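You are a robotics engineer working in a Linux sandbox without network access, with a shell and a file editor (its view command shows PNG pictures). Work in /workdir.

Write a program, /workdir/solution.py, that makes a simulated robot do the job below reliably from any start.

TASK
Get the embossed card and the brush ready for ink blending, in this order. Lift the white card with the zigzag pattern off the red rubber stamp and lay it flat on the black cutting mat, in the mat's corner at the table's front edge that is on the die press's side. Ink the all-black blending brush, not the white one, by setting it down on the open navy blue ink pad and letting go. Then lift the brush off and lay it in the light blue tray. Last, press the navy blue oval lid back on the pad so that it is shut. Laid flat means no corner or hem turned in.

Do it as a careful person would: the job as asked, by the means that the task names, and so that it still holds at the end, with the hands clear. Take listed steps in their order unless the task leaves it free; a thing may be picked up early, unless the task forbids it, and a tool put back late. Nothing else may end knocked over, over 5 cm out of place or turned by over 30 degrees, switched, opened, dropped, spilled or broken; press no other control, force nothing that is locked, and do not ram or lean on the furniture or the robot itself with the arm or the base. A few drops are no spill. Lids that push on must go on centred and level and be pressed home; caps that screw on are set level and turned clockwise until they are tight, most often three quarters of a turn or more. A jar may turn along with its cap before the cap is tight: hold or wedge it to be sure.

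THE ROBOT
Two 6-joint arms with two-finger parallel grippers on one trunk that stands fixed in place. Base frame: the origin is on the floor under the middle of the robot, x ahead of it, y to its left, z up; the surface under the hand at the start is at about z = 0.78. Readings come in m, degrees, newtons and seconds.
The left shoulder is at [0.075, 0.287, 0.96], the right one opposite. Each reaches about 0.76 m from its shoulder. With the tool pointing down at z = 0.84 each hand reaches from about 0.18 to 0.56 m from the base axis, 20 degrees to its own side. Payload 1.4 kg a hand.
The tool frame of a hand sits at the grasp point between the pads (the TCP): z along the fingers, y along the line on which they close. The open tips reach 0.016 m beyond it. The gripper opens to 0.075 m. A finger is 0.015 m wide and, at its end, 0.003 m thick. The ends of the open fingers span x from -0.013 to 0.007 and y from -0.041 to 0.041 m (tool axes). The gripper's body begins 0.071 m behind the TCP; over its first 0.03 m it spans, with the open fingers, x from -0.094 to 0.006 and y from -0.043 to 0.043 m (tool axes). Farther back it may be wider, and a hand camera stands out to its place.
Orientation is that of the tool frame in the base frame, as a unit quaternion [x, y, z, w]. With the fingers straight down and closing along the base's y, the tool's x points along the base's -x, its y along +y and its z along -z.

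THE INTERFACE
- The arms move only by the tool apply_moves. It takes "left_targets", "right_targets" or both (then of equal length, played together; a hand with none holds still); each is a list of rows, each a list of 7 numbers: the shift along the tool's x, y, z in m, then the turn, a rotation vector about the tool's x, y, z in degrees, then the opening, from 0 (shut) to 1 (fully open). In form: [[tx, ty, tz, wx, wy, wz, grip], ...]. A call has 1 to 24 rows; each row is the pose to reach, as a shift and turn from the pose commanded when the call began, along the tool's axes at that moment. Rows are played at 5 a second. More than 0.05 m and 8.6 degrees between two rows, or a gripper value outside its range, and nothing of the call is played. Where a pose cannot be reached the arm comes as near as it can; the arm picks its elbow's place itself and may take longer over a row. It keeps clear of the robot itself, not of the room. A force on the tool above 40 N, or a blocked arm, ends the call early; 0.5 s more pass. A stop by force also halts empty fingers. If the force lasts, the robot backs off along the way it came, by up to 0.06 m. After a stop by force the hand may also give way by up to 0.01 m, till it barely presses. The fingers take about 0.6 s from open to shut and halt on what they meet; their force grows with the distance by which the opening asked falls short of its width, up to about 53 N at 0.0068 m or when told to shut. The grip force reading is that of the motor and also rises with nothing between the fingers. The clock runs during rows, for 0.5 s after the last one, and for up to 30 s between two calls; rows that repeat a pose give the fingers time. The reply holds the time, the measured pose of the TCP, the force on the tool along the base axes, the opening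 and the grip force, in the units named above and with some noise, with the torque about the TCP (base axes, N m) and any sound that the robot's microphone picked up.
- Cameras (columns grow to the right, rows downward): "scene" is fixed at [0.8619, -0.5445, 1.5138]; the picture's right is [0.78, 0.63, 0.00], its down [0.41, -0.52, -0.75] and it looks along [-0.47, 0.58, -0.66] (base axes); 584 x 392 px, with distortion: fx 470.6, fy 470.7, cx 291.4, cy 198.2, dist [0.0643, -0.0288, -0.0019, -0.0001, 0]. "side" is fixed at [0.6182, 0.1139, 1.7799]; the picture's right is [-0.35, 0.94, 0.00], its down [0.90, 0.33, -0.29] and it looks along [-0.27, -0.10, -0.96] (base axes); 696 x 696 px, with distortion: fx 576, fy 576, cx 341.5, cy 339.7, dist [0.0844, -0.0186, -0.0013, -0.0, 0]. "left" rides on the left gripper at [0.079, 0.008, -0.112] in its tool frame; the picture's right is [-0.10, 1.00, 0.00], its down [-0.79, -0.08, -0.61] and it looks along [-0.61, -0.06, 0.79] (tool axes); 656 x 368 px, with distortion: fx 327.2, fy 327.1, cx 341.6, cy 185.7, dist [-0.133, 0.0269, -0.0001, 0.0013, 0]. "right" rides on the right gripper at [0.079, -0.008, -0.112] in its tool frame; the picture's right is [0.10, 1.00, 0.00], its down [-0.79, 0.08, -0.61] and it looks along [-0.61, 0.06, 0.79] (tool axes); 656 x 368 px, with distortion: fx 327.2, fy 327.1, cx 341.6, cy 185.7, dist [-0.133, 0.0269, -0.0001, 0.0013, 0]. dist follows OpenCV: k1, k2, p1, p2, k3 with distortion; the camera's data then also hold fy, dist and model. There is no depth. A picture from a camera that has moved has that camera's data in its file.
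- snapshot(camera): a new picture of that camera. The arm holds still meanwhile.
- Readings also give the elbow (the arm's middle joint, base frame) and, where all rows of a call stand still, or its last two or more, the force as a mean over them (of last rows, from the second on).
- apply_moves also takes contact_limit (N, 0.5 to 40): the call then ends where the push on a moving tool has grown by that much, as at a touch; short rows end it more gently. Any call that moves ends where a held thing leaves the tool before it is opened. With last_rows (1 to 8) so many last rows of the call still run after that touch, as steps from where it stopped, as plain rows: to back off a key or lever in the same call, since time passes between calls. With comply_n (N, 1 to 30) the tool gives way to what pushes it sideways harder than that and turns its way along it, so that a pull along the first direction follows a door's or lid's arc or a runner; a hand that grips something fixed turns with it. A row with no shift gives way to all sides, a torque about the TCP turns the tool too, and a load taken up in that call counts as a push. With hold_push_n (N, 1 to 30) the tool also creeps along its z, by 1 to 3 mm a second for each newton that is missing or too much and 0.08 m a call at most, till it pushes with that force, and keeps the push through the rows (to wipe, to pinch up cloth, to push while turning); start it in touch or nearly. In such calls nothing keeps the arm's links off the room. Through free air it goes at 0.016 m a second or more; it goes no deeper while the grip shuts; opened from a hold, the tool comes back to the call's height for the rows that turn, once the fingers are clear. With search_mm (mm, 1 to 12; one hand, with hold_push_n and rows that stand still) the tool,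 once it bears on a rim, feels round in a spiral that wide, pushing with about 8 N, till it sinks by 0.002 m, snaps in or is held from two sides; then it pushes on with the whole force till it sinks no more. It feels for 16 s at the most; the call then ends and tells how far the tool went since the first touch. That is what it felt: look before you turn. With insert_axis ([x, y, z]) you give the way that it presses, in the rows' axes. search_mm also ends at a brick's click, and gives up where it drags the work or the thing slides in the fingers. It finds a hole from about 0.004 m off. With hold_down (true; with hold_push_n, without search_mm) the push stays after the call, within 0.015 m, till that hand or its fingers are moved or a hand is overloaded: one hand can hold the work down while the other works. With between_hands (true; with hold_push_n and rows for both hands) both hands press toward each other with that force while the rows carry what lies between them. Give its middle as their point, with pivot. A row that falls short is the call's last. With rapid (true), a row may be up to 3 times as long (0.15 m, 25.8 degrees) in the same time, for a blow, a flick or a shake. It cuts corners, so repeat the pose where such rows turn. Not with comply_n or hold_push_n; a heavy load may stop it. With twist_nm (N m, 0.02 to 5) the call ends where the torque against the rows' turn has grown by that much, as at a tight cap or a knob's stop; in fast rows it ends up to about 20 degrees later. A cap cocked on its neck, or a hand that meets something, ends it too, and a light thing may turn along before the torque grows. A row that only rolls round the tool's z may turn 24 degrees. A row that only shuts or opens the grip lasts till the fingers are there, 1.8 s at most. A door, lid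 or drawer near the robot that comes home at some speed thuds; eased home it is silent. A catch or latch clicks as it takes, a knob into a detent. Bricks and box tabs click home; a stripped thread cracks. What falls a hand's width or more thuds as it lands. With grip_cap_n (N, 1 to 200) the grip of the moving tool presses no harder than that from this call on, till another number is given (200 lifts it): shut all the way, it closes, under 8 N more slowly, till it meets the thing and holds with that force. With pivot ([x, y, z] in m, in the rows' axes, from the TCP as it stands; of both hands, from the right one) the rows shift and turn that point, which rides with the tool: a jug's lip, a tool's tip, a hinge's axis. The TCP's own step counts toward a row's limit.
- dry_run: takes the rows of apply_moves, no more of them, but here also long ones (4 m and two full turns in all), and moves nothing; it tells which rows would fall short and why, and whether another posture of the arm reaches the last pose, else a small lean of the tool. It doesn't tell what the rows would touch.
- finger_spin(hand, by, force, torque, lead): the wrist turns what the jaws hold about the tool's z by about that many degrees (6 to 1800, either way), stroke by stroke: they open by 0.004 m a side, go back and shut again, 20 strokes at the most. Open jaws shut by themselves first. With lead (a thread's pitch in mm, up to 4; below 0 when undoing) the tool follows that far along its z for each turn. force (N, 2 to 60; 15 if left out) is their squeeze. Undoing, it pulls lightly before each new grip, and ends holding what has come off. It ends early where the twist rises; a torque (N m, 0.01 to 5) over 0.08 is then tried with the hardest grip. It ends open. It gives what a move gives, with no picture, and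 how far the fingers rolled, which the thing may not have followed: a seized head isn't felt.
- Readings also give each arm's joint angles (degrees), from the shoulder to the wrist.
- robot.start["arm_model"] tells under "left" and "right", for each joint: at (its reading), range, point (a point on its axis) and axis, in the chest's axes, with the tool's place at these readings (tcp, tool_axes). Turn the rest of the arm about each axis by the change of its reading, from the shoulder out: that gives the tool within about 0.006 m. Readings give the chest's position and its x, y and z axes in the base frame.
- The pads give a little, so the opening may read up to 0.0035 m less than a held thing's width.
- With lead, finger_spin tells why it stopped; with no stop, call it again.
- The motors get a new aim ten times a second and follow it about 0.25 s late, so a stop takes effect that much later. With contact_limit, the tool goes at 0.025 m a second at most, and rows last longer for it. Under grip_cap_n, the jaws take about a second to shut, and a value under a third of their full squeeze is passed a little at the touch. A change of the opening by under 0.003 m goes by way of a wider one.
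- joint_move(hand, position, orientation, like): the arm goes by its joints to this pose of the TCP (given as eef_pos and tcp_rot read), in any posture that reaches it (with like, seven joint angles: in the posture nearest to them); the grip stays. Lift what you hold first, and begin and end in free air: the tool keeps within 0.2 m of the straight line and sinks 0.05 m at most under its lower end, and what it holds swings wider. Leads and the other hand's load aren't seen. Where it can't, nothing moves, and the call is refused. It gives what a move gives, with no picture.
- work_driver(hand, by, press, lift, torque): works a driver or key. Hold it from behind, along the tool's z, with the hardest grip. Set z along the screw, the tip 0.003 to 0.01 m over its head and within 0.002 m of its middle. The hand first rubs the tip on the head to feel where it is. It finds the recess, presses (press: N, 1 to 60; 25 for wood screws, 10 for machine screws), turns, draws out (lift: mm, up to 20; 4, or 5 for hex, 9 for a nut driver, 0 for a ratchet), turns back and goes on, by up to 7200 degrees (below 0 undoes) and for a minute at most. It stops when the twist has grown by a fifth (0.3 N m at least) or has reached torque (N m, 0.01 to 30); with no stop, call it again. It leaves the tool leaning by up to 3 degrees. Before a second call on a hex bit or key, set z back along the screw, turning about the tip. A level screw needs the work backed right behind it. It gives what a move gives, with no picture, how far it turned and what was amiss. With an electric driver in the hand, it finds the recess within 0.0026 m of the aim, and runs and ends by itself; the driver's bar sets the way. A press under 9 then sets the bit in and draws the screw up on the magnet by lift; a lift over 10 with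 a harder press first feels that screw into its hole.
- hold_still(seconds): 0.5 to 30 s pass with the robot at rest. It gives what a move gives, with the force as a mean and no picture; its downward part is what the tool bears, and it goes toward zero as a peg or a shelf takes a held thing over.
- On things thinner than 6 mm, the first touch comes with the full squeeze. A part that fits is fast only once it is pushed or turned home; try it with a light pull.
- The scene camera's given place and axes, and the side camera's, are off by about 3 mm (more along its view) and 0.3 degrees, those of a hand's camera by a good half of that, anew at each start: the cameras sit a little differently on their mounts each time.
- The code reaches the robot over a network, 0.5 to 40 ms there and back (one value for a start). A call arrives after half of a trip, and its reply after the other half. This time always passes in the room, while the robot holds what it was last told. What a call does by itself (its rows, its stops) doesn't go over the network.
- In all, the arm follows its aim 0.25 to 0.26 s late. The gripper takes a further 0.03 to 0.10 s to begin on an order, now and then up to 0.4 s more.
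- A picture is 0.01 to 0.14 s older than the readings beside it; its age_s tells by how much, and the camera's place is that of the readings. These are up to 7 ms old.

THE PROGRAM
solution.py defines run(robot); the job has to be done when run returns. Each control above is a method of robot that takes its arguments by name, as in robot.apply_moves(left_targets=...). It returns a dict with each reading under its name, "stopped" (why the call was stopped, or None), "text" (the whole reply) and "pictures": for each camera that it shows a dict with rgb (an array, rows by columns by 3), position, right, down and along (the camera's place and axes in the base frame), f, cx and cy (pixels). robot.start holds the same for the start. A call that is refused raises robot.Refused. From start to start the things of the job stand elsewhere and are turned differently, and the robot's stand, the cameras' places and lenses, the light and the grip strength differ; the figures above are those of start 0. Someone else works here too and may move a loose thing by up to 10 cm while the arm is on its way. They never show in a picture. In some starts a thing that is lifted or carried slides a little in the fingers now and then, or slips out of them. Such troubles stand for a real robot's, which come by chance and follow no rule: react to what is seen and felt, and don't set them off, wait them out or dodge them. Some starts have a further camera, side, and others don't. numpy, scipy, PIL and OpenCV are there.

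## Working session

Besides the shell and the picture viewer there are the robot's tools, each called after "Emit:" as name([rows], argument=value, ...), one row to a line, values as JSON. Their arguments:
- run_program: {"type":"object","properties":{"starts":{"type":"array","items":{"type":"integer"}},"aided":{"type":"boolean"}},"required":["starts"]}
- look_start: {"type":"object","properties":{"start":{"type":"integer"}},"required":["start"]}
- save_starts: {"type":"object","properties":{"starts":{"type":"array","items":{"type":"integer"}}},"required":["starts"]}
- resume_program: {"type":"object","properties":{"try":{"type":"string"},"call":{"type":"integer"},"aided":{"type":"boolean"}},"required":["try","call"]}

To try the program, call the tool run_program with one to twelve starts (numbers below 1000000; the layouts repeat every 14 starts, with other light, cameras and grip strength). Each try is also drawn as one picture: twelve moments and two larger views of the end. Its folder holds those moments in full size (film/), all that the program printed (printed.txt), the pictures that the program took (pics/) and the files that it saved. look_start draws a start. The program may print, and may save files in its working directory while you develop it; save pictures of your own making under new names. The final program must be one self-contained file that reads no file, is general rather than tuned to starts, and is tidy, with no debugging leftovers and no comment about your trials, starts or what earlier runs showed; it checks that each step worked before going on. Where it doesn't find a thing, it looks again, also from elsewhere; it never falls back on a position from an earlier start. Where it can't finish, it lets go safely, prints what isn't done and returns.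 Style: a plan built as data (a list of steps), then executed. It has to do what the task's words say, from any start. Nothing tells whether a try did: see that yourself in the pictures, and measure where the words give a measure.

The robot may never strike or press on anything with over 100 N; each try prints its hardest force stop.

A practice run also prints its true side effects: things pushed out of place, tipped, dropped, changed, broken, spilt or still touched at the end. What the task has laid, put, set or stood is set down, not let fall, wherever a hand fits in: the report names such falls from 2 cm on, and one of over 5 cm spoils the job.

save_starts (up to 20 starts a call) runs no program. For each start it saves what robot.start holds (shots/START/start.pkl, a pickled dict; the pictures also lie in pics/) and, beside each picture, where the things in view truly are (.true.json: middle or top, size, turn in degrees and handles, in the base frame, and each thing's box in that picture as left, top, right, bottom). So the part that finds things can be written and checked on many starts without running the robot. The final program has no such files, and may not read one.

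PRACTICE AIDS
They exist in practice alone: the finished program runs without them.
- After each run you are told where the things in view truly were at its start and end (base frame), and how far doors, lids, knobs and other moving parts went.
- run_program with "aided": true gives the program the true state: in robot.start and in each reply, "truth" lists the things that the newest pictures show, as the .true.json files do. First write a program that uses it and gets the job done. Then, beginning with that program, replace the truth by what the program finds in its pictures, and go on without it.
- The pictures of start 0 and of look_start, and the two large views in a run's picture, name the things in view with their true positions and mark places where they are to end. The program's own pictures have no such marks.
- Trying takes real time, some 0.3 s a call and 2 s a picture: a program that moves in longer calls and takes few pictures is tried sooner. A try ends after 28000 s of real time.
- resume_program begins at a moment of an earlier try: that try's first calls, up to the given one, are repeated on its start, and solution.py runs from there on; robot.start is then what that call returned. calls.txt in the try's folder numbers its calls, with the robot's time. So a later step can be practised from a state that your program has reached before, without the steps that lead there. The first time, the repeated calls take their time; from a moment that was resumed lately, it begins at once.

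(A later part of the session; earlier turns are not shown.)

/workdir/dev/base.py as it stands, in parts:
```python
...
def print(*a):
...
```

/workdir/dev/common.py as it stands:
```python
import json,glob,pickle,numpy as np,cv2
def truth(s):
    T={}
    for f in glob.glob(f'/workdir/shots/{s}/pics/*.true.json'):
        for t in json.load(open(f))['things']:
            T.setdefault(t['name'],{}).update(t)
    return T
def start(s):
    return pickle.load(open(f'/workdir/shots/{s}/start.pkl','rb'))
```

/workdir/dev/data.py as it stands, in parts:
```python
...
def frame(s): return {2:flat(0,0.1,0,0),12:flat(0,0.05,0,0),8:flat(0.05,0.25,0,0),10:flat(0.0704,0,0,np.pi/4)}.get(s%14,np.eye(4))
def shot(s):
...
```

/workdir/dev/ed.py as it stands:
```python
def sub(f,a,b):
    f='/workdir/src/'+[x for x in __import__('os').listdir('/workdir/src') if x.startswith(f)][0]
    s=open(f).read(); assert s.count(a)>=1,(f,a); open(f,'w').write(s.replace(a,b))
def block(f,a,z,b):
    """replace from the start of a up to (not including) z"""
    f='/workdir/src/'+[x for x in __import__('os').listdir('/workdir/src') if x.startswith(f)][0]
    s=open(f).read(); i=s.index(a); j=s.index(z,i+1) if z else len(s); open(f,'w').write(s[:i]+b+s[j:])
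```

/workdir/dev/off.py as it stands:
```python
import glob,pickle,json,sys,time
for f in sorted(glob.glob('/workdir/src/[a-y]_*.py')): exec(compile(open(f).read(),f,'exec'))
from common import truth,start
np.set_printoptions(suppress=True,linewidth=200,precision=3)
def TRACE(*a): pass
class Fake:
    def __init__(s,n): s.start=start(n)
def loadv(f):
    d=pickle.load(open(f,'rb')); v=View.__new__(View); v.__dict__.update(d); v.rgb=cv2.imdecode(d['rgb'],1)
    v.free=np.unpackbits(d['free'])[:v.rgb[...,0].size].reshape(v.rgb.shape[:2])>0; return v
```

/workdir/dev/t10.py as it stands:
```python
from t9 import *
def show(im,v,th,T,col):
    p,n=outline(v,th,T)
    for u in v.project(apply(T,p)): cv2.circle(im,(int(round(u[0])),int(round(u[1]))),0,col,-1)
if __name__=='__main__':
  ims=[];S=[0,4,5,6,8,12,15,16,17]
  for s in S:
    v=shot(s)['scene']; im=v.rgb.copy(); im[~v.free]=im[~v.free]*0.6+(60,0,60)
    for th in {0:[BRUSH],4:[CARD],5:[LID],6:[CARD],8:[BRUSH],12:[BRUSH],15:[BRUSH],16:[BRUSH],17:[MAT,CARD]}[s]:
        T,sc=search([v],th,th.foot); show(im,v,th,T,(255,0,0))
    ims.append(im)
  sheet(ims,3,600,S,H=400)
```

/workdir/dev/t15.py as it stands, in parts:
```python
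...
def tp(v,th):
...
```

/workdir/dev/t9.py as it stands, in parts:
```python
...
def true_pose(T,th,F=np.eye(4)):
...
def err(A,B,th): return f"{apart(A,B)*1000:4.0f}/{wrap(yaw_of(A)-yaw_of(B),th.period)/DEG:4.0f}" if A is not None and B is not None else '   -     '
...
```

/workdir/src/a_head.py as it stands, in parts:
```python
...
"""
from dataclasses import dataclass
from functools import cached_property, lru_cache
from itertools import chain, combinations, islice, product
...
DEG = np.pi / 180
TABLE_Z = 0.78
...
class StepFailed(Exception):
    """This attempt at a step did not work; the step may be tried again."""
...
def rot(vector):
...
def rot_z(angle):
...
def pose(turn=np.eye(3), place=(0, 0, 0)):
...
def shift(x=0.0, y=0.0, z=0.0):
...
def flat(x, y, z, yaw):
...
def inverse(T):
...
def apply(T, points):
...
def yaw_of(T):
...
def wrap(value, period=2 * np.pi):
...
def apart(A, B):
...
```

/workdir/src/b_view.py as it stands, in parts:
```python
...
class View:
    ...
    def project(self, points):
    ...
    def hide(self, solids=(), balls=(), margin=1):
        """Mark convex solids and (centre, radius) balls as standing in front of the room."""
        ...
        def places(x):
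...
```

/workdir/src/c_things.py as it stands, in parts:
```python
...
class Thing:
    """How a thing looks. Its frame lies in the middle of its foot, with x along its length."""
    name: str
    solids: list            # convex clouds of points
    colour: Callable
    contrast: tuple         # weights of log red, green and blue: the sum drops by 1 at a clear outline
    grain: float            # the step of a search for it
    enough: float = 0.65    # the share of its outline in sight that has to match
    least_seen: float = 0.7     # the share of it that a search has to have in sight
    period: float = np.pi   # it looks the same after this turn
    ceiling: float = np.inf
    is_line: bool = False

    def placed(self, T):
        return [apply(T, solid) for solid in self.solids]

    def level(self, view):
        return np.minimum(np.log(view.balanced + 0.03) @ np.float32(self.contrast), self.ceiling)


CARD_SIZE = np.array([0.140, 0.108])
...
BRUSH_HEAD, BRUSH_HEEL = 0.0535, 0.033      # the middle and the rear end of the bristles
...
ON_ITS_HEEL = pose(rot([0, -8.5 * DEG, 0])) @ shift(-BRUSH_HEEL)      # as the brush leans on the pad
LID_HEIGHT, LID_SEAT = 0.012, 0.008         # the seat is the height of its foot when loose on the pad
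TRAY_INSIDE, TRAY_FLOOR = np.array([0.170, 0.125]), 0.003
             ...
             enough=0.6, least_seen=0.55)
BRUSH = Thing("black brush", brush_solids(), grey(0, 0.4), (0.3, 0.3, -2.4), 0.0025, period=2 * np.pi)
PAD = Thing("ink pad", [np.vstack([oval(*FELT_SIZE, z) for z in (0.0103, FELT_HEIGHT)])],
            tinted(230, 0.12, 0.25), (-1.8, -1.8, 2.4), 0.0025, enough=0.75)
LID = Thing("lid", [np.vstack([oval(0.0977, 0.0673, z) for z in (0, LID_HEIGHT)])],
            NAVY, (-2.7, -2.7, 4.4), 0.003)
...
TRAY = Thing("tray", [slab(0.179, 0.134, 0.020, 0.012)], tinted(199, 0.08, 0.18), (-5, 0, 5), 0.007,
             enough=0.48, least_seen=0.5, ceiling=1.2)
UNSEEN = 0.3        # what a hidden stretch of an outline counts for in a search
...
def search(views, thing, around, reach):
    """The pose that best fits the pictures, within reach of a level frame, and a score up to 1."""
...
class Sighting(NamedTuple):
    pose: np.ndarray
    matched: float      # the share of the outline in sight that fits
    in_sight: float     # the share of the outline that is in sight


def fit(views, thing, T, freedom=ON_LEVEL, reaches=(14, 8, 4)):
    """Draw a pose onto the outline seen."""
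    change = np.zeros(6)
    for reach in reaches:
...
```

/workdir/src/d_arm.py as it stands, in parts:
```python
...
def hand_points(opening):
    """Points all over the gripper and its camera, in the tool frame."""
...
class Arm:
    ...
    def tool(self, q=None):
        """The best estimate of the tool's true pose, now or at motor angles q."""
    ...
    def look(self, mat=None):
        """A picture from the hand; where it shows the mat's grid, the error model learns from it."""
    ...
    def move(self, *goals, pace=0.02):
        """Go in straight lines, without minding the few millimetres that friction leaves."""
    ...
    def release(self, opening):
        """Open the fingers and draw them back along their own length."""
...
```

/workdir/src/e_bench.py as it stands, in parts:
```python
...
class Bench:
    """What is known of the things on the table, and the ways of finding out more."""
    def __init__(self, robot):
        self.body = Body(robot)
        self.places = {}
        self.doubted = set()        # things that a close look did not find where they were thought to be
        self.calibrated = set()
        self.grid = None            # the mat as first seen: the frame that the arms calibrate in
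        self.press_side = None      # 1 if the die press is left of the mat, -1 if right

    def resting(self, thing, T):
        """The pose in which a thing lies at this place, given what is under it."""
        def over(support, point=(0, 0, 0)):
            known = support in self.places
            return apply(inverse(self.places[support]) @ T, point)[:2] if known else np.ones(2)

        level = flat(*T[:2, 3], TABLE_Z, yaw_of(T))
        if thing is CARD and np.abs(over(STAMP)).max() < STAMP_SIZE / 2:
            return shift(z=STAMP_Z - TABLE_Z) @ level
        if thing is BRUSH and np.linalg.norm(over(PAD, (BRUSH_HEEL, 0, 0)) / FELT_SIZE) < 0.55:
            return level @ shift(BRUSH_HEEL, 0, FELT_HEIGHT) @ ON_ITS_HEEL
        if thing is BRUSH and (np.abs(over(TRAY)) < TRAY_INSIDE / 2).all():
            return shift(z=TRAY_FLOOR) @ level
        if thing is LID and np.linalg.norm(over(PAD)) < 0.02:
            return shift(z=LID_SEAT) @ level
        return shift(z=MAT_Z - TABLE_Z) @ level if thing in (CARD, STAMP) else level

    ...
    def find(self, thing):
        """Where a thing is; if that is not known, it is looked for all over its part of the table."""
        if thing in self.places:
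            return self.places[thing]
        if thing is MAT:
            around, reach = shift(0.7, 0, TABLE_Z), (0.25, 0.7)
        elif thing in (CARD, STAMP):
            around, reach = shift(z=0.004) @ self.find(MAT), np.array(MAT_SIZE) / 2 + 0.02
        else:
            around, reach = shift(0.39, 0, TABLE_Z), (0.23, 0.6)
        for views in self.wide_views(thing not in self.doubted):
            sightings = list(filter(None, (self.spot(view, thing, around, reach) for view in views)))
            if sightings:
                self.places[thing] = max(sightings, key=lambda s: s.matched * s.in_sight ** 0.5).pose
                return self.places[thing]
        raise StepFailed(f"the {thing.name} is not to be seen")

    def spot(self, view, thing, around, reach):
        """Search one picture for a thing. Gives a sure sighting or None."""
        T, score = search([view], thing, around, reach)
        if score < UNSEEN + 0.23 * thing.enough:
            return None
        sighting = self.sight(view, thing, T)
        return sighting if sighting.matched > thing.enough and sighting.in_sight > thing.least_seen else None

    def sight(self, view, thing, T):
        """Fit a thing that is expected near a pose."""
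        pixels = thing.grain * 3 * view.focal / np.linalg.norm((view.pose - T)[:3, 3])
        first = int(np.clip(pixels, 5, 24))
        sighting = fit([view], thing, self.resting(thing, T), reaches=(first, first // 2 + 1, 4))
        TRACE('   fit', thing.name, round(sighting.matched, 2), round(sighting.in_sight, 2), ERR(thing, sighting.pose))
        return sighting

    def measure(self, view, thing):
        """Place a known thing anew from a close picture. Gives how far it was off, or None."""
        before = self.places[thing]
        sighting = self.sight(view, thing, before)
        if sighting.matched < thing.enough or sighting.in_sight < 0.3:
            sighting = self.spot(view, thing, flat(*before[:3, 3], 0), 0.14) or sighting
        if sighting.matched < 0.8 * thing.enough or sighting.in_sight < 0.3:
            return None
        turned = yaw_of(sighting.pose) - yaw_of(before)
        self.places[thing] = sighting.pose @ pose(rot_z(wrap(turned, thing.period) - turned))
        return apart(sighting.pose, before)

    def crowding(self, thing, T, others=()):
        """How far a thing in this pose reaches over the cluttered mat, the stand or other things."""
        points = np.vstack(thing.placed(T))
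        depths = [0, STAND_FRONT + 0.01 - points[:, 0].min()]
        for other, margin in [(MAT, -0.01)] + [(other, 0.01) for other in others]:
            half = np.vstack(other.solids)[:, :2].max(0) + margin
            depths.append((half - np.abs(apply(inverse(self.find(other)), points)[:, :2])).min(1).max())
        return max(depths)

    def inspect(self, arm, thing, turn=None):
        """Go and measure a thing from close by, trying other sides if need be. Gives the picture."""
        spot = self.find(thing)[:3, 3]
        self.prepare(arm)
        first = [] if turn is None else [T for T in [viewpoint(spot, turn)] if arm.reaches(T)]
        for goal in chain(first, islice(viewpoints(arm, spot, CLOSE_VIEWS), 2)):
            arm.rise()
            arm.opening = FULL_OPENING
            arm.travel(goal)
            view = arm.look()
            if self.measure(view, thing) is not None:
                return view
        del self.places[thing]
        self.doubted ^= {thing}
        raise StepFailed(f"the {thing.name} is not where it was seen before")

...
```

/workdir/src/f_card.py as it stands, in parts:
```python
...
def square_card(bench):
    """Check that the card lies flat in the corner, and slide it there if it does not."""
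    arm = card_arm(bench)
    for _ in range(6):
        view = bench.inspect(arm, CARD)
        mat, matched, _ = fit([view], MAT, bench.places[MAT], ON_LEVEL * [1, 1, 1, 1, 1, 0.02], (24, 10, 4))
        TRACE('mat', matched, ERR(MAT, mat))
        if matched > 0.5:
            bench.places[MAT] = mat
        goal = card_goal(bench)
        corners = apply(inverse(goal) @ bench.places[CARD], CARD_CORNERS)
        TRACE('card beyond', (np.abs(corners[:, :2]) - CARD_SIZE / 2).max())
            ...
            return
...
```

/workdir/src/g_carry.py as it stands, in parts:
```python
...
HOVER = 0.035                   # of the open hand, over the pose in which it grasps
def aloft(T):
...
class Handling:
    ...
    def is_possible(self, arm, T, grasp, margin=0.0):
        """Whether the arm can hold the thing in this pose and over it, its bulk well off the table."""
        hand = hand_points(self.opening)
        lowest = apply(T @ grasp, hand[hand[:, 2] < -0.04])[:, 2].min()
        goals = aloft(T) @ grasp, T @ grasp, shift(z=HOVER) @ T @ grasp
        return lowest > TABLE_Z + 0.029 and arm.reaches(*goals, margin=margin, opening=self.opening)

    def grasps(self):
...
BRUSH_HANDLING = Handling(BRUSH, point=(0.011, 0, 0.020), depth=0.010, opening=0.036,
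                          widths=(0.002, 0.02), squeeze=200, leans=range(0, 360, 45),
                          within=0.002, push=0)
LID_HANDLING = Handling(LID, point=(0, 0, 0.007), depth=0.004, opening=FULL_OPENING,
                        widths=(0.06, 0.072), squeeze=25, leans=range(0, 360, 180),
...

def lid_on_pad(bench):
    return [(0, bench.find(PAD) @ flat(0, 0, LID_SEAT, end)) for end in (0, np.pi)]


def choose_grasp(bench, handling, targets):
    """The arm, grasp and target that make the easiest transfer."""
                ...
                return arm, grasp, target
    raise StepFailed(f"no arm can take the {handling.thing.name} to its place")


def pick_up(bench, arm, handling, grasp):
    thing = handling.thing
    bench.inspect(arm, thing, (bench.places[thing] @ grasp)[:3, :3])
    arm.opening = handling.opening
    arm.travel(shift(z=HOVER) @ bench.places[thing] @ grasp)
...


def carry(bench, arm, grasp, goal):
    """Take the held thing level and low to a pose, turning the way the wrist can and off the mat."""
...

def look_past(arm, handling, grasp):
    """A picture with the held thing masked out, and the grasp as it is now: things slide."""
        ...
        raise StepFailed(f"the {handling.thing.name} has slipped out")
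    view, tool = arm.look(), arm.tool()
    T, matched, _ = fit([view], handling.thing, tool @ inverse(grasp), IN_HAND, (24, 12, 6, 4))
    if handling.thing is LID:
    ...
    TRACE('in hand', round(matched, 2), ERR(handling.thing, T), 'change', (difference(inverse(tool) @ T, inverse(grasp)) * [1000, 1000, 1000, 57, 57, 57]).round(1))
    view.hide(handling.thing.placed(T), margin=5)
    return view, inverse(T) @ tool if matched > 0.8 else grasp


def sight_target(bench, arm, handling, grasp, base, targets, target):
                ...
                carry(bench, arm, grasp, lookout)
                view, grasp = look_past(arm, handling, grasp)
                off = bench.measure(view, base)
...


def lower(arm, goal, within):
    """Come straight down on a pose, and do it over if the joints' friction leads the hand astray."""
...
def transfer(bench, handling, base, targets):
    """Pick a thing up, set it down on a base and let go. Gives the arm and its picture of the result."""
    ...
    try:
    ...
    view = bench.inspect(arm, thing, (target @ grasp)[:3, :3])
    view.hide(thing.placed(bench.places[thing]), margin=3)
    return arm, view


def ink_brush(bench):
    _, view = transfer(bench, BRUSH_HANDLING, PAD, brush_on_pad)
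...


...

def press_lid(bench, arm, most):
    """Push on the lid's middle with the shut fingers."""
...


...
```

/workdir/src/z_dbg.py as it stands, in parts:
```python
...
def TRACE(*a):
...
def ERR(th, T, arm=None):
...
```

```bash
cd /workdir; cp -r src src_022; cd dev; python - <<'E'
from ed import *
sub('a','from dataclasses import dataclass\n','from collections import defaultdict\nfrom dataclasses import dataclass, field, replace\n')
sub('c','''    is_line: bool = False

''','''    is_line: bool = False
    falls: dict = field(default_factory=dict)       # how it lies when it has fallen to side 1 or -1

    @cached_property
    def shapes(self):
        """How it looks in each posture: 0 is upright, the others are its falls."""
        return {0: self} | {side: replace(self, solids=self.placed(T)) for side, T in self.falls.items()}

''')
sub('c','''LID_HEIGHT, LID_SEAT''','''ON_ITS_SIDE = {side: pose(rot(np.array([80 * side, -3.5, 5.5 * side]) * DEG), (0, 0.018 * side, 0.0105))
               for side in (1, -1)}
LID_HEIGHT, LID_SEAT''')
sub('c','''0.0025, period=2 * np.pi)''','''0.0025,
              period=2 * np.pi, falls=ON_ITS_SIDE)''')
sub('c','''    in_sight: float     # the share of the outline that is in sight
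''','''    in_sight: float     # the share of the outline that is in sight
    posture: int = 0

    def merit(self):
        return self.matched * self.in_sight ** 0.5 - 0.1 * abs(self.posture)
''')
sub('e','''        self.places = {}
''','''        self.places = {}
        self.postures = defaultdict(int)
''')
sub('e','''    def resting(self, thing, T):''','''    def shape(self, thing):
        return thing.shapes[self.postures[thing]]

    def forget(self, thing):
        """Give up a thing's place, so that it is looked for again, and from elsewhere first."""
        del self.places[thing]
        self.doubted ^= {thing}

    def resting(self, thing, T):''')
block('e','''            sightings = list(filter(None''','''        raise StepFailed(f"the {thing.name} is not to be seen")''','''            sightings = [s for view in views for s in self.spot(view, thing, around, reach)]
            if sightings:
                self.places[thing], _, _, self.postures[thing] = max(sightings, key=Sighting.merit)
                return self.places[thing]
''')
block('e','''    def spot(self''','''    def crowding''','''    def spot(self, view, thing, around, reach):
        """Search one picture for a thing, in each of its postures. Gives the sure sightings."""
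        finds = (search([view], shape, around, reach) for shape in thing.shapes.values())
        sightings = (self.sight(view, thing, T) for T, score in finds if score > UNSEEN + 0.23 * thing.enough)
        return [s for s in sightings if s.matched > thing.enough and s.in_sight > thing.least_seen]

    def sight(self, view, thing, T):
        """Fit a thing that is expected near a pose."""
        pixels = thing.grain * 3 * view.focal / np.linalg.norm((view.pose - T)[:3, 3])
        first = int(np.clip(pixels, 5, 24))
        T, reaches = self.resting(thing, T), (first, first // 2 + 1, 4)
        sighting = max((fit([view], shape, T, reaches=reaches)._replace(posture=posture)
                        for posture, shape in thing.shapes.items()), key=Sighting.merit)
        TRACE('   fit', thing.name, sighting.posture, round(sighting.matched, 2), round(sighting.in_sight, 2), ERR(thing, sighting.pose))
        return sighting

    def measure(self, view, thing):
        """Place a known thing anew from a close picture. Gives how far it was off, or None."""
        before = self.places[thing]
        sighting = self.sight(view, thing, before)
        if sighting.matched < thing.enough or sighting.in_sight < 0.3:
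            nearby = self.spot(view, thing, flat(*before[:3, 3], 0), 0.14)
            sighting = max(nearby, key=Sighting.merit, default=sighting)
        if sighting.matched < 0.8 * thing.enough or sighting.in_sight < 0.3:
            return None
        turned = yaw_of(sighting.pose) - yaw_of(before)
        self.places[thing] = sighting.pose @ pose(rot_z(wrap(turned, thing.period) - turned))
        self.postures[thing] = sighting.posture
        return apart(sighting.pose, before)

''')
sub('e','''        del self.places[thing]
        self.doubted ^= {thing}
        raise StepFailed(f"the {thing.name} is not where''','''        self.forget(thing)
        raise StepFailed(f"the {thing.name} is not where''')
sub('e','mat, matched, _ = fit','mat, matched, *_ = fit')
sub('f','mat, matched, _ = fit','mat, matched, *_ = fit')
sub('g','T, matched, _ = fit','T, matched, *_ = fit')
E
python --version; ls; cat t9.py | head -50; ls ../shots
```

```text
Python 3.13.15
a.txt
b.txt
base.py
brush_items.pkl
common.py
data.py
e1.py
e2.py
e3.py
e4.py
e5.py
e6.py
ed.py
flut.py
fp.pkl
grid.py
hd.png
kin.py
moves.py
off.py
reg.py
rep.sh
sc0.png
sc1.png
sd.png
sheet.py
t.png
t1.py
t10.py
t11.py
t12.py
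t13.py
t14.py
t15.py
t16.py
t17.py
t18.py
t18b.py
t19.py
t2.py
t20.py
t21.py
t22.py
t3.py
t30.py
t4.py
t5.py
t6.py
t7.py
t8.py
t9.py
vis.py
vs.py
x_lid.py
x_play.py
x_probe.py
from data import *
def true_pose(T,th,F=np.eye(4)):
    if th is MAT: return F@flat(0.706,-0.102,0.78,0)
    if th is STAMP: return F@flat(0.727,0.122,0.782,7*DEG)
    if th is CARD:
        if 'zigzag card' not in T: return None
        c=np.array(T['zigzag card']['own_corners']); e=c[3]-c[0]+c[2]-c[1]; return flat(*c.mean(0)-[0,0,0.001],np.arctan2(e[1],e[0]))
    t=T.get({BRUSH:'blending brush',PAD:'ink pad',LID:'ink pad lid',LID_RING:'ink pad lid',TRAY:'powder tray'}[th])
    return None if t is None else flat(*t['centre'][:2],t['centre'][2]-t['size'][2]/2,t['yaw']*DEG)
def err(A,B,th): return f"{apart(A,B)*1000:4.0f}/{wrap(yaw_of(A)-yaw_of(B),th.period)/DEG:4.0f}" if A is not None and B is not None else '   -     '
if __name__=='__main__':
  for s in range(20):
    V=shot(s)
    for cams in (['scene'],):
        vs=[V[c] for c in cams]; line=f'{s:2d} {len(cams)} '; t0=time.time()
        for th in (MAT,STAMP,CARD,BRUSH,PAD,LID,TRAY):
            T,sc=search(vs,th,th.foot,*(((0.7,0.05),(0.25,0.7)) if th in (MAT,STAMP,CARD) else ((0.38,0),(0.22,0.58)))); G=true_pose(vs[0].truth,th,frame(s))
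            T2,m,vis=fit(vs,th,T,reaches=(5,3))
            line+=f'| {sc:.2f} {err(T2,G,th)} {m:.1f} {vis:.1f}'
        print(line,round(time.time()-t0,1))
0
1
10
11
12
13
14
15
16
17
18
19
2
3
33
4
5
6
7
8
9
```

```bash
cd /workdir/dev; python - <<'E'
from ed import *
sub('g','''        """Whether the arm can hold the thing in this pose and over it, its bulk well off the table."""
        hand = hand_points(self.opening)
        lowest = apply(T @ grasp, hand[hand[:, 2] < -0.04])[:, 2].min()
        goals = aloft(T) @ grasp, T @ grasp, shift(z=HOVER) @ T @ grasp
        return lowest > TABLE_Z + 0.029 and arm.reaches(*goals, margin=margin, opening=self.opening)
''','''        """Whether the arm can hold the thing in this pose and over it, its bulk well off the table."""
        hand = hand_points(self.opening)
        room = apply(T @ grasp, hand)[:, 2] - TABLE_Z - np.where(hand[:, 2] < -0.04, 0.029, -0.004)
        goals = aloft(T) @ grasp, T @ grasp, shift(z=HOVER) @ T @ grasp
        return room.min() > 0 and arm.reaches(*goals, margin=margin, opening=self.opening)
''')
sub('g','''LID_HANDLING = Handling''','''FALLEN_HANDLING = replace(BRUSH_HANDLING, point=(0.011, 0, 0.015), depth=0.008, opening=0.024)
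LID_HANDLING = Handling''')
sub('g','''def lid_on_pad(bench):''','''def brush_rolled_back(bench):
    """Free places near a fallen brush, with it rolled so far that it settles on its bristles."""
    side = bench.postures[BRUSH]
    rolled = pose(rot([side * 24 * DEG, 0, 0]), (0, 0, 0.007)) @ inverse(ON_ITS_SIDE[side])
    here = flat(*bench.places[BRUSH][:2, 3], TABLE_Z, yaw_of(bench.places[BRUSH]))
    ways = product(np.linspace(-0.12, 0.12, 7), np.linspace(-0.12, 0.12, 7), range(-90, 91, 30))
    places = [(10 * np.hypot(x, y) + abs(turn) / 60, here @ flat(x, y, 0, turn * DEG)) for x, y, turn in ways]
    return [(cost, T @ rolled) for cost, T in places if not bench.crowding(BRUSH, T, (PAD, LID, TRAY))]


def lid_on_pad(bench):''')
sub('g','''    thing = handling.thing
    bench.inspect(arm, thing, (bench.places[thing] @ grasp)[:3, :3])
''','''    thing, posture = handling.thing, bench.postures[handling.thing]
    bench.inspect(arm, thing, (bench.places[thing] @ grasp)[:3, :3])
    if bench.postures[thing] != posture or not handling.is_possible(arm, bench.places[thing], grasp):
        raise StepFailed(f"the {thing.name} needs another grasp than was planned")
''')
sub('g','def look_past(arm, handling, grasp):','def look_past(bench, arm, handling, grasp):')
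sub('g','= look_past(arm,','= look_past(bench, arm,')
sub('g','''    view, tool = arm.look(), arm.tool()
    T, matched, *_ = fit([view], handling.thing,''','''    view, tool, shape = arm.look(), arm.tool(), bench.shape(handling.thing)
    T, matched, *_ = fit([view], shape,''')
sub('g','view.hide(handling.thing.placed(T), margin=5)','view.hide(shape.placed(T), margin=5)')
sub('g','view.hide(thing.placed(bench.places[thing]), margin=3)','view.hide(bench.shape(thing).placed(bench.places[thing]), margin=3)')
block('g','def ink_brush','def press_lid','''def right_brush(bench):
    """Stand a fallen brush on its bristles again."""
    arm, grasp, target = choose_grasp(bench, FALLEN_HANDLING, brush_rolled_back(bench))
    pick_up(bench, arm, FALLEN_HANDLING, grasp)
    carry(bench, arm, grasp, aloft(target))
    arm.move(shift(z=0.02) @ target @ grasp, pace=0.015)
    lower(arm, target @ grasp, FALLEN_HANDLING.within)
    bench.places[BRUSH] = bench.resting(BRUSH, target)
    arm.release(FALLEN_HANDLING.opening)
    bench.inspect(arm, BRUSH)
    if bench.postures[BRUSH]:
        raise StepFailed("the brush still lies on its side")


def ink_brush(bench):
    bench.find(BRUSH)
    if bench.postures[BRUSH]:
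        right_brush(bench)
    _, view = transfer(bench, BRUSH_HANDLING, PAD, brush_on_pad)
    seen = bench.measure(view, PAD) is not None
    heel = apply(inverse(bench.places[PAD]) @ bench.places[BRUSH], [BRUSH_HEEL, 0, 0])
    TRACE('heel', heel)
    if not seen or bench.postures[BRUSH] or np.hypot(*heel[:2]) > 0.016:
        raise StepFailed("the bristles are not on the middle of the felt")


def put_brush_away(bench):
    bench.find(BRUSH)
    handling = FALLEN_HANDLING if bench.postures[BRUSH] else BRUSH_HANDLING
    _, view = transfer(bench, handling, TRAY, brush_in_tray)
    seen = bench.measure(view, TRAY) is not None
    points = np.vstack(bench.shape(BRUSH).placed(inverse(bench.places[TRAY]) @ bench.places[BRUSH]))
    TRACE('tray room', (TRAY_INSIDE / 2 - np.abs(points[:, :2])).min())
    if not seen or (np.abs(points[:, :2]) > TRAY_INSIDE / 2 + 0.002).any():
        raise StepFailed("the brush does not lie inside the tray")


''')
sub('g','''    raise StepFailed(f"no arm can take''','''    bench.forget(handling.thing)
    raise StepFailed(f"no arm can take''')
E
cat > t31.py <<'E'
# posture merits on all saved hand views with an upright brush in sight
from t15 import *
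import random
random.seed(int(sys.argv[1]))
fs=sorted(glob.glob('/workdir/runs/02[0-2]*/v*.pkl')+glob.glob('/workdir/runs/01[4-7]*/v*.pkl')); random.shuffle(fs); n=0; gaps=[]
for f in fs:
    v=loadv(f); t=v.truth.get('blending brush')
    if not t or t['tilt']>12 or t['centre'][2]>0.804: continue
    G=tp(v,BRUSH); u=v.project(apply(G,[[0,0,0.01]]))[0]
    if not (20<u[0]<v.rgb.shape[1]-20 and 20<u[1]<v.rgb.shape[0]-20) or apply(inverse(v.pose),G[:3,3])[2]<0.03: continue
    first=int(np.clip(0.0075*v.focal/np.linalg.norm((v.pose-G)[:3,3]),5,24))
    S=[fit([v],s,G,reaches=(first,first//2+1,4))._replace(posture=p) for p,s in BRUSH.shapes.items()]
    if S[0].in_sight<0.4: continue
    gap=S[0].merit()-max(s.merit() for s in S[1:]); gaps.append(gap); n+=1
    if gap<0.15: print(f[14:],[round(float(s.matched),2) for s in S],round(S[0].in_sight,2),round(gap,2))
    if n>=200: break
print(n,np.percentile(gaps,[0,1,5,25,50]))
E
python t31.py 1 & python t31.py 2; wait
```

```text
014_start0/v176_scene.pkl [0.86, 0.43, 0.83] 1.0 0.13
014_start8/v234_side.pkl [0.9, 0.87, 0.59] 1.0 0.13
016_start8/v006_scene.pkl [0.88, 0.83, 0.61] 1.0 0.15
022_start32/v010_left.pkl [0.11, 0.27, 0.14] 0.72 -0.03
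016_start8/v080_side.pkl [0.9, 0.86, 0.59] 1.0 0.14
017_start33/v010_scene.pkl [0.83, 0.53, 0.85] 1.0 0.08
017_start24/v005_scene.pkl [0.88, 0.85, 0.67] 1.0 0.13
017_start19/v091_scene.pkl [0.82, 0.87, 0.65] 1.0 0.05
016_start2/v018_left.pkl [0.88, 0.81, 0.43] 0.48 0.15
022_start28/v079_left.pkl [0.92, 0.56, 0.87] 0.78 0.11
016_start9/v010_left.pkl [0.89, 0.66, 0.84] 0.65 0.13
016_start8/v082_scene.pkl [0.88, 0.83, 0.56] 1.0 0.15
014_start0/v006_scene.pkl [0.9, 0.53, 0.88] 1.0 0.12
022_start28/v089_scene.pkl [0.88, 0.55, 0.88] 1.0 0.1
022_start38/v006_scene.pkl [0.85, 0.83, 0.72] 1.0 0.12
014_start3/v004_scene.pkl [0.82, 0.64, 0.78] 1.0 0.14
022_start28/v006_scene.pkl [0.88, 0.53, 0.88] 1.0 0.1
022_start28/v087_scene.pkl [0.88, 0.53, 0.88] 1.0 0.1
017_start11/v091_scene.pkl [0.77, 0.75, 0.55] 1.0 0.11
017_start19/v006_scene.pkl [0.82, 0.87, 0.66] 1.0 0.05
017_start24/v071_left.pkl [0.83, 0.71, 0.75] 0.68 0.14
022_start35/v006_scene.pkl [0.76, 0.71, 0.61] 1.0 0.15
021_start33/v004_scene.pkl [0.83, 0.53, 0.83] 1.0 0.1
017_start19/v012_left.pkl [0.55, 0.57, 0.38] 0.84 0.06
022_start30/v020_left.pkl [0.94, 0.94, 0.79] 0.44 0.1
022_start28/v004_scene.pkl [0.88, 0.53, 0.88] 1.0 0.1
014_start0/v075_scene.pkl [0.9, 0.52, 0.88] 1.0 0.12
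014_start8/v004_scene.pkl [0.86, 0.84, 0.59] 1.0 0.11
017_start11/v093_scene.pkl [0.77, 0.75, 0.49] 1.0 0.11
014_start3/v079_scene.pkl [0.8, 0.66, 0.76] 1.0 0.14
015_start8/v004_side.pkl [0.91, 0.87, 0.59] 1.0 0.14
021_start12/v006_scene.pkl [0.81, 0.7, 0.9] 1.0 0.01
200 [-0.026  0.053  0.104  0.213  0.292]
017_start33/v010_scene.pkl [0.83, 0.53, 0.85] 1.0 0.08
014_start4/v010_left.pkl [0.19, 0.2, 0.16] 0.6 0.09
017_start33/v004_scene.pkl [0.83, 0.53, 0.83] 1.0 0.1
016_start0/v008_scene.pkl [0.9, 0.52, 0.88] 1.0 0.12
022_start32/v187_left.pkl [0.94, 0.9, 0.0] 0.53 0.13
014_start0/v073_scene.pkl [0.9, 0.53, 0.88] 1.0 0.12
017_start33/v008_scene.pkl [0.85, 0.56, 0.8] 1.0 0.15
017_start27/v008_scene.pkl [0.89, 0.61, 0.85] 1.0 0.14
022_start38/v080_scene.pkl [0.85, 0.85, 0.72] 1.0 0.1
016_start8/v080_scene.pkl [0.88, 0.84, 0.58] 1.0 0.13
014_start0/v125_right.pkl [0.75, 0.69, 0.26] 0.58 0.14
017_start19/v016_left.pkl [0.07, 0.39, 0.45] 0.82 -0.26
022_start28/v006_scene.pkl [0.88, 0.53, 0.88] 1.0 0.1
014_start8/v010_side.pkl [0.9, 0.86, 0.55] 1.0 0.14
016_start8/v008_side.pkl [0.9, 0.87, 0.55] 1.0 0.13
017_start27/v091_right.pkl [0.93, 0.93, 0.85] 0.6 0.14
017_start24/v078_scene.pkl [0.88, 0.85, 0.69] 1.0 0.13
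017_start27/v079_scene.pkl [0.89, 0.61, 0.85] 1.0 0.14
017_start24/v074_scene.pkl [0.88, 0.85, 0.67] 1.0 0.13
016_start0/v004_scene.pkl [0.9, 0.53, 0.88] 1.0 0.12
016_start7/v014_left.pkl [0.09, 0.48, 0.02] 1.0 -0.29
014_start0/v008_scene.pkl [0.9, 0.52, 0.88] 1.0 0.12
017_start15/v082_scene.pkl [0.72, 0.72, 0.52] 1.0 0.1
016_start8/v010_side.pkl [0.9, 0.86, 0.55] 1.0 0.14
016_start4/v016_left.pkl [0.51, 0.52, 0.37] 0.81 0.12
014_start8/v006_scene.pkl [0.88, 0.83, 0.59] 1.0 0.15
022_start29/v088_scene.pkl [0.76, 0.76, 0.42] 1.0 0.1
017_start15/v074_left.pkl [0.73, 0.71, 0.53] 0.72 0.09
017_start12/v008_scene.pkl [0.87, 0.7, 0.9] 1.0 0.06
017_start24/v080_scene.pkl [0.88, 0.85, 0.67] 1.0 0.13
022_start29/v019_scene.pkl [0.78, 0.76, 0.42] 1.0 0.12
022_start28/v089_scene.pkl [0.88, 0.55, 0.88] 1.0 0.1
017_start11/v091_scene.pkl [0.77, 0.75, 0.55] 1.0 0.11
017_start11/v087_scene.pkl [0.79, 0.75, 0.51] 1.0 0.13
200 [-0.291  0.06   0.104  0.213  0.312]
```

```bash
cd /workdir/dev; cat data.py | head -40; cat > t32.py <<'E'
from t10 import *
import off
off.TRACE=lambda *a:None; off.ERR=lambda *a:None
for s in range(int(sys.argv[1]),20,2):
    b=Bench(Fake(s)); Vs=shot(s); line=f'{s:2d} '
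    for c in ('scene','side'):
        if c not in Vs: continue
        v=Vs[c]; G=true_pose(v.truth,BRUSH,frame(s)); t0=time.time()
        S=b.spot(v,BRUSH,shift(0.39,0,TABLE_Z),(0.23,0.6)); t1=time.time()-t0
        f=lambda S:[(x.posture,round(float(x.matched),2),round(float(x.in_sight),1),err(x.pose,G,BRUSH).replace(' ','')) for x in sorted(S,key=Sighting.merit)[::-1]]
        line+=f'| {c} {f(S)[:1]} {t1:.1f}s'
        if G is not None:
            v.hide(BRUSH.placed(G),margin=5); S=b.spot(v,BRUSH,shift(0.39,0,TABLE_Z),(0.23,0.6)); line+=f' hidden {f(S)} {[x.pose[:2,3].round(2) for x in S]}'
    print(line)
E
python t32.py 0 > a.txt & python t32.py 1 > b.txt; wait; cat a.txt b.txt
```

```text
from vs import *
def clean(things):
    T={}
    for t in things:
        if t['name']=='ink pad lid' and abs(t['size'][0]-0.098)>0.003: continue
        if t['name'] in ('blending brush','ink pad','ink pad lid') and np.hypot(*t['centre'][:2])>0.66: continue
        if t['name']=='powder tray' and 'top' in t: continue
        T[t['name']]=t
    return T
def frame(s): return {2:flat(0,0.1,0,0),12:flat(0,0.05,0,0),8:flat(0.05,0.25,0,0),10:flat(0.0704,0,0,np.pi/4)}.get(s%14,np.eye(4))
def shot(s):
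    b=Body(Fake(s)); T=clean([t for f in glob.glob(f'/workdir/shots/{s}/pics/*.true.json') for t in json.load(open(f))['things']]); out={}
    for n,p in b.robot.start['pictures'].items():
        v=View(p); v.truth=T
        if n in ('left','right'):
            a=b.arms[n=='right']; v.hide([apply(a.read_pose(),x) for x in hand_solids(0.075)],b.other(a).balls(),margin=5)
        else: v.hide(balls=[x for a in b.arms for x in a.balls()])
        out[n]=v
    return out
 0 | scene [(0, 0.9, 1.0, '6/1')] 1.2s hidden [(-1, 0.65, 1.0, '378/-177')] [array([ 0.61, -0.08])]| side [] 1.2s hidden [] []
 2 | scene [(0, 0.9, 1.0, '8/-0')] 1.1s hidden [(0, 0.75, 1.0, '295/-140')] [array([0.56, 0.29])]| side [] 1.1s hidden [] []
 4 | scene [(0, 0.87, 1.0, '7/0')] 1.1s hidden [] []| side [(0, 0.93, 0.8, '8/0')] 1.1s hidden [] []
 6 | scene [(0, 0.92, 1.0, '14/-0')] 1.1s hidden [] []| side [] 1.2s hidden [] []
 8 | scene [(0, 0.86, 1.0, '6/-0')] 1.1s hidden [] []| side [(0, 0.88, 0.9, '2/-1')] 1.2s hidden [] []
10 | scene [(0, 0.9, 1.0, '6/-1')] 1.1s hidden [] []| side [] 1.1s hidden [] []
12 | scene [(0, 0.86, 0.8, '12/2')] 1.1s hidden [] []| side [(0, 0.94, 1.0, '2/0')] 1.1s hidden [] []
14 | scene [(0, 0.89, 1.0, '4/1')] 1.0s hidden [] []| side [] 1.2s hidden [] []
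16 | scene [(0, 0.89, 1.0, '10/-0')] 1.2s hidden [] []| side [] 1.1s hidden [] []
18 | scene [(0, 0.9, 1.0, '8/0')] 1.1s hidden [] []| side [(0, 0.91, 0.8, '5/0')] 1.2s hidden [] []
 1 | scene [(0, 0.86, 1.0, '9/0')] 1.1s hidden [] []| side [] 1.1s hidden [] []
 3 | scene [(0, 0.84, 1.0, '2/1')] 1.3s hidden [] []| side [] 1.4s hidden [] []
 5 | scene [(0, 0.9, 1.0, '4/0')] 1.2s hidden [] []| side [] 1.4s hidden [] []
 7 | scene [(0, 0.9, 1.0, '4/-0')] 1.2s hidden [(0, 0.66, 1.0, '231/16'), (-1, 0.66, 1.0, '334/90')] [array([0.56, 0.19]), array([ 0.61, -0.07])]| side [(0, 0.86, 0.9, '5/0')] 1.3s hidden [] []
 9 | scene [(0, 0.89, 1.0, '5/0')] 1.3s hidden [(0, 0.66, 1.0, '234/87')] [array([0.6 , 0.29])]| side [] 1.4s hidden [] []
11 | scene [(0, 0.79, 1.0, '5/1')] 1.2s hidden [] []| side [(0, 0.78, 0.8, '346/-19')] 1.3s hidden [(0, 0.78, 0.8, '346/-19'), (0, 0.76, 0.8, '347/-19')] [array([0.63, 0.37]), array([0.63, 0.37])]
13 | scene [(0, 0.8, 1.0, '3/1')] 1.2s hidden [] []| side [(0, 0.74, 0.8, '4/0')] 1.0s hidden [] []
15 | scene [(0, 0.78, 1.0, '1/-1')] 1.0s hidden [] []| side [] 1.1s hidden [] []
17 | scene [(0, 0.85, 1.0, '6/1')] 1.0s hidden [] []| side [(0, 0.85, 0.8, '4/1')] 1.1s hidden [] []
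19 | scene [(0, 0.84, 1.0, '2/-1')] 1.0s hidden [] []| side [] 1.0s hidden [] []
```

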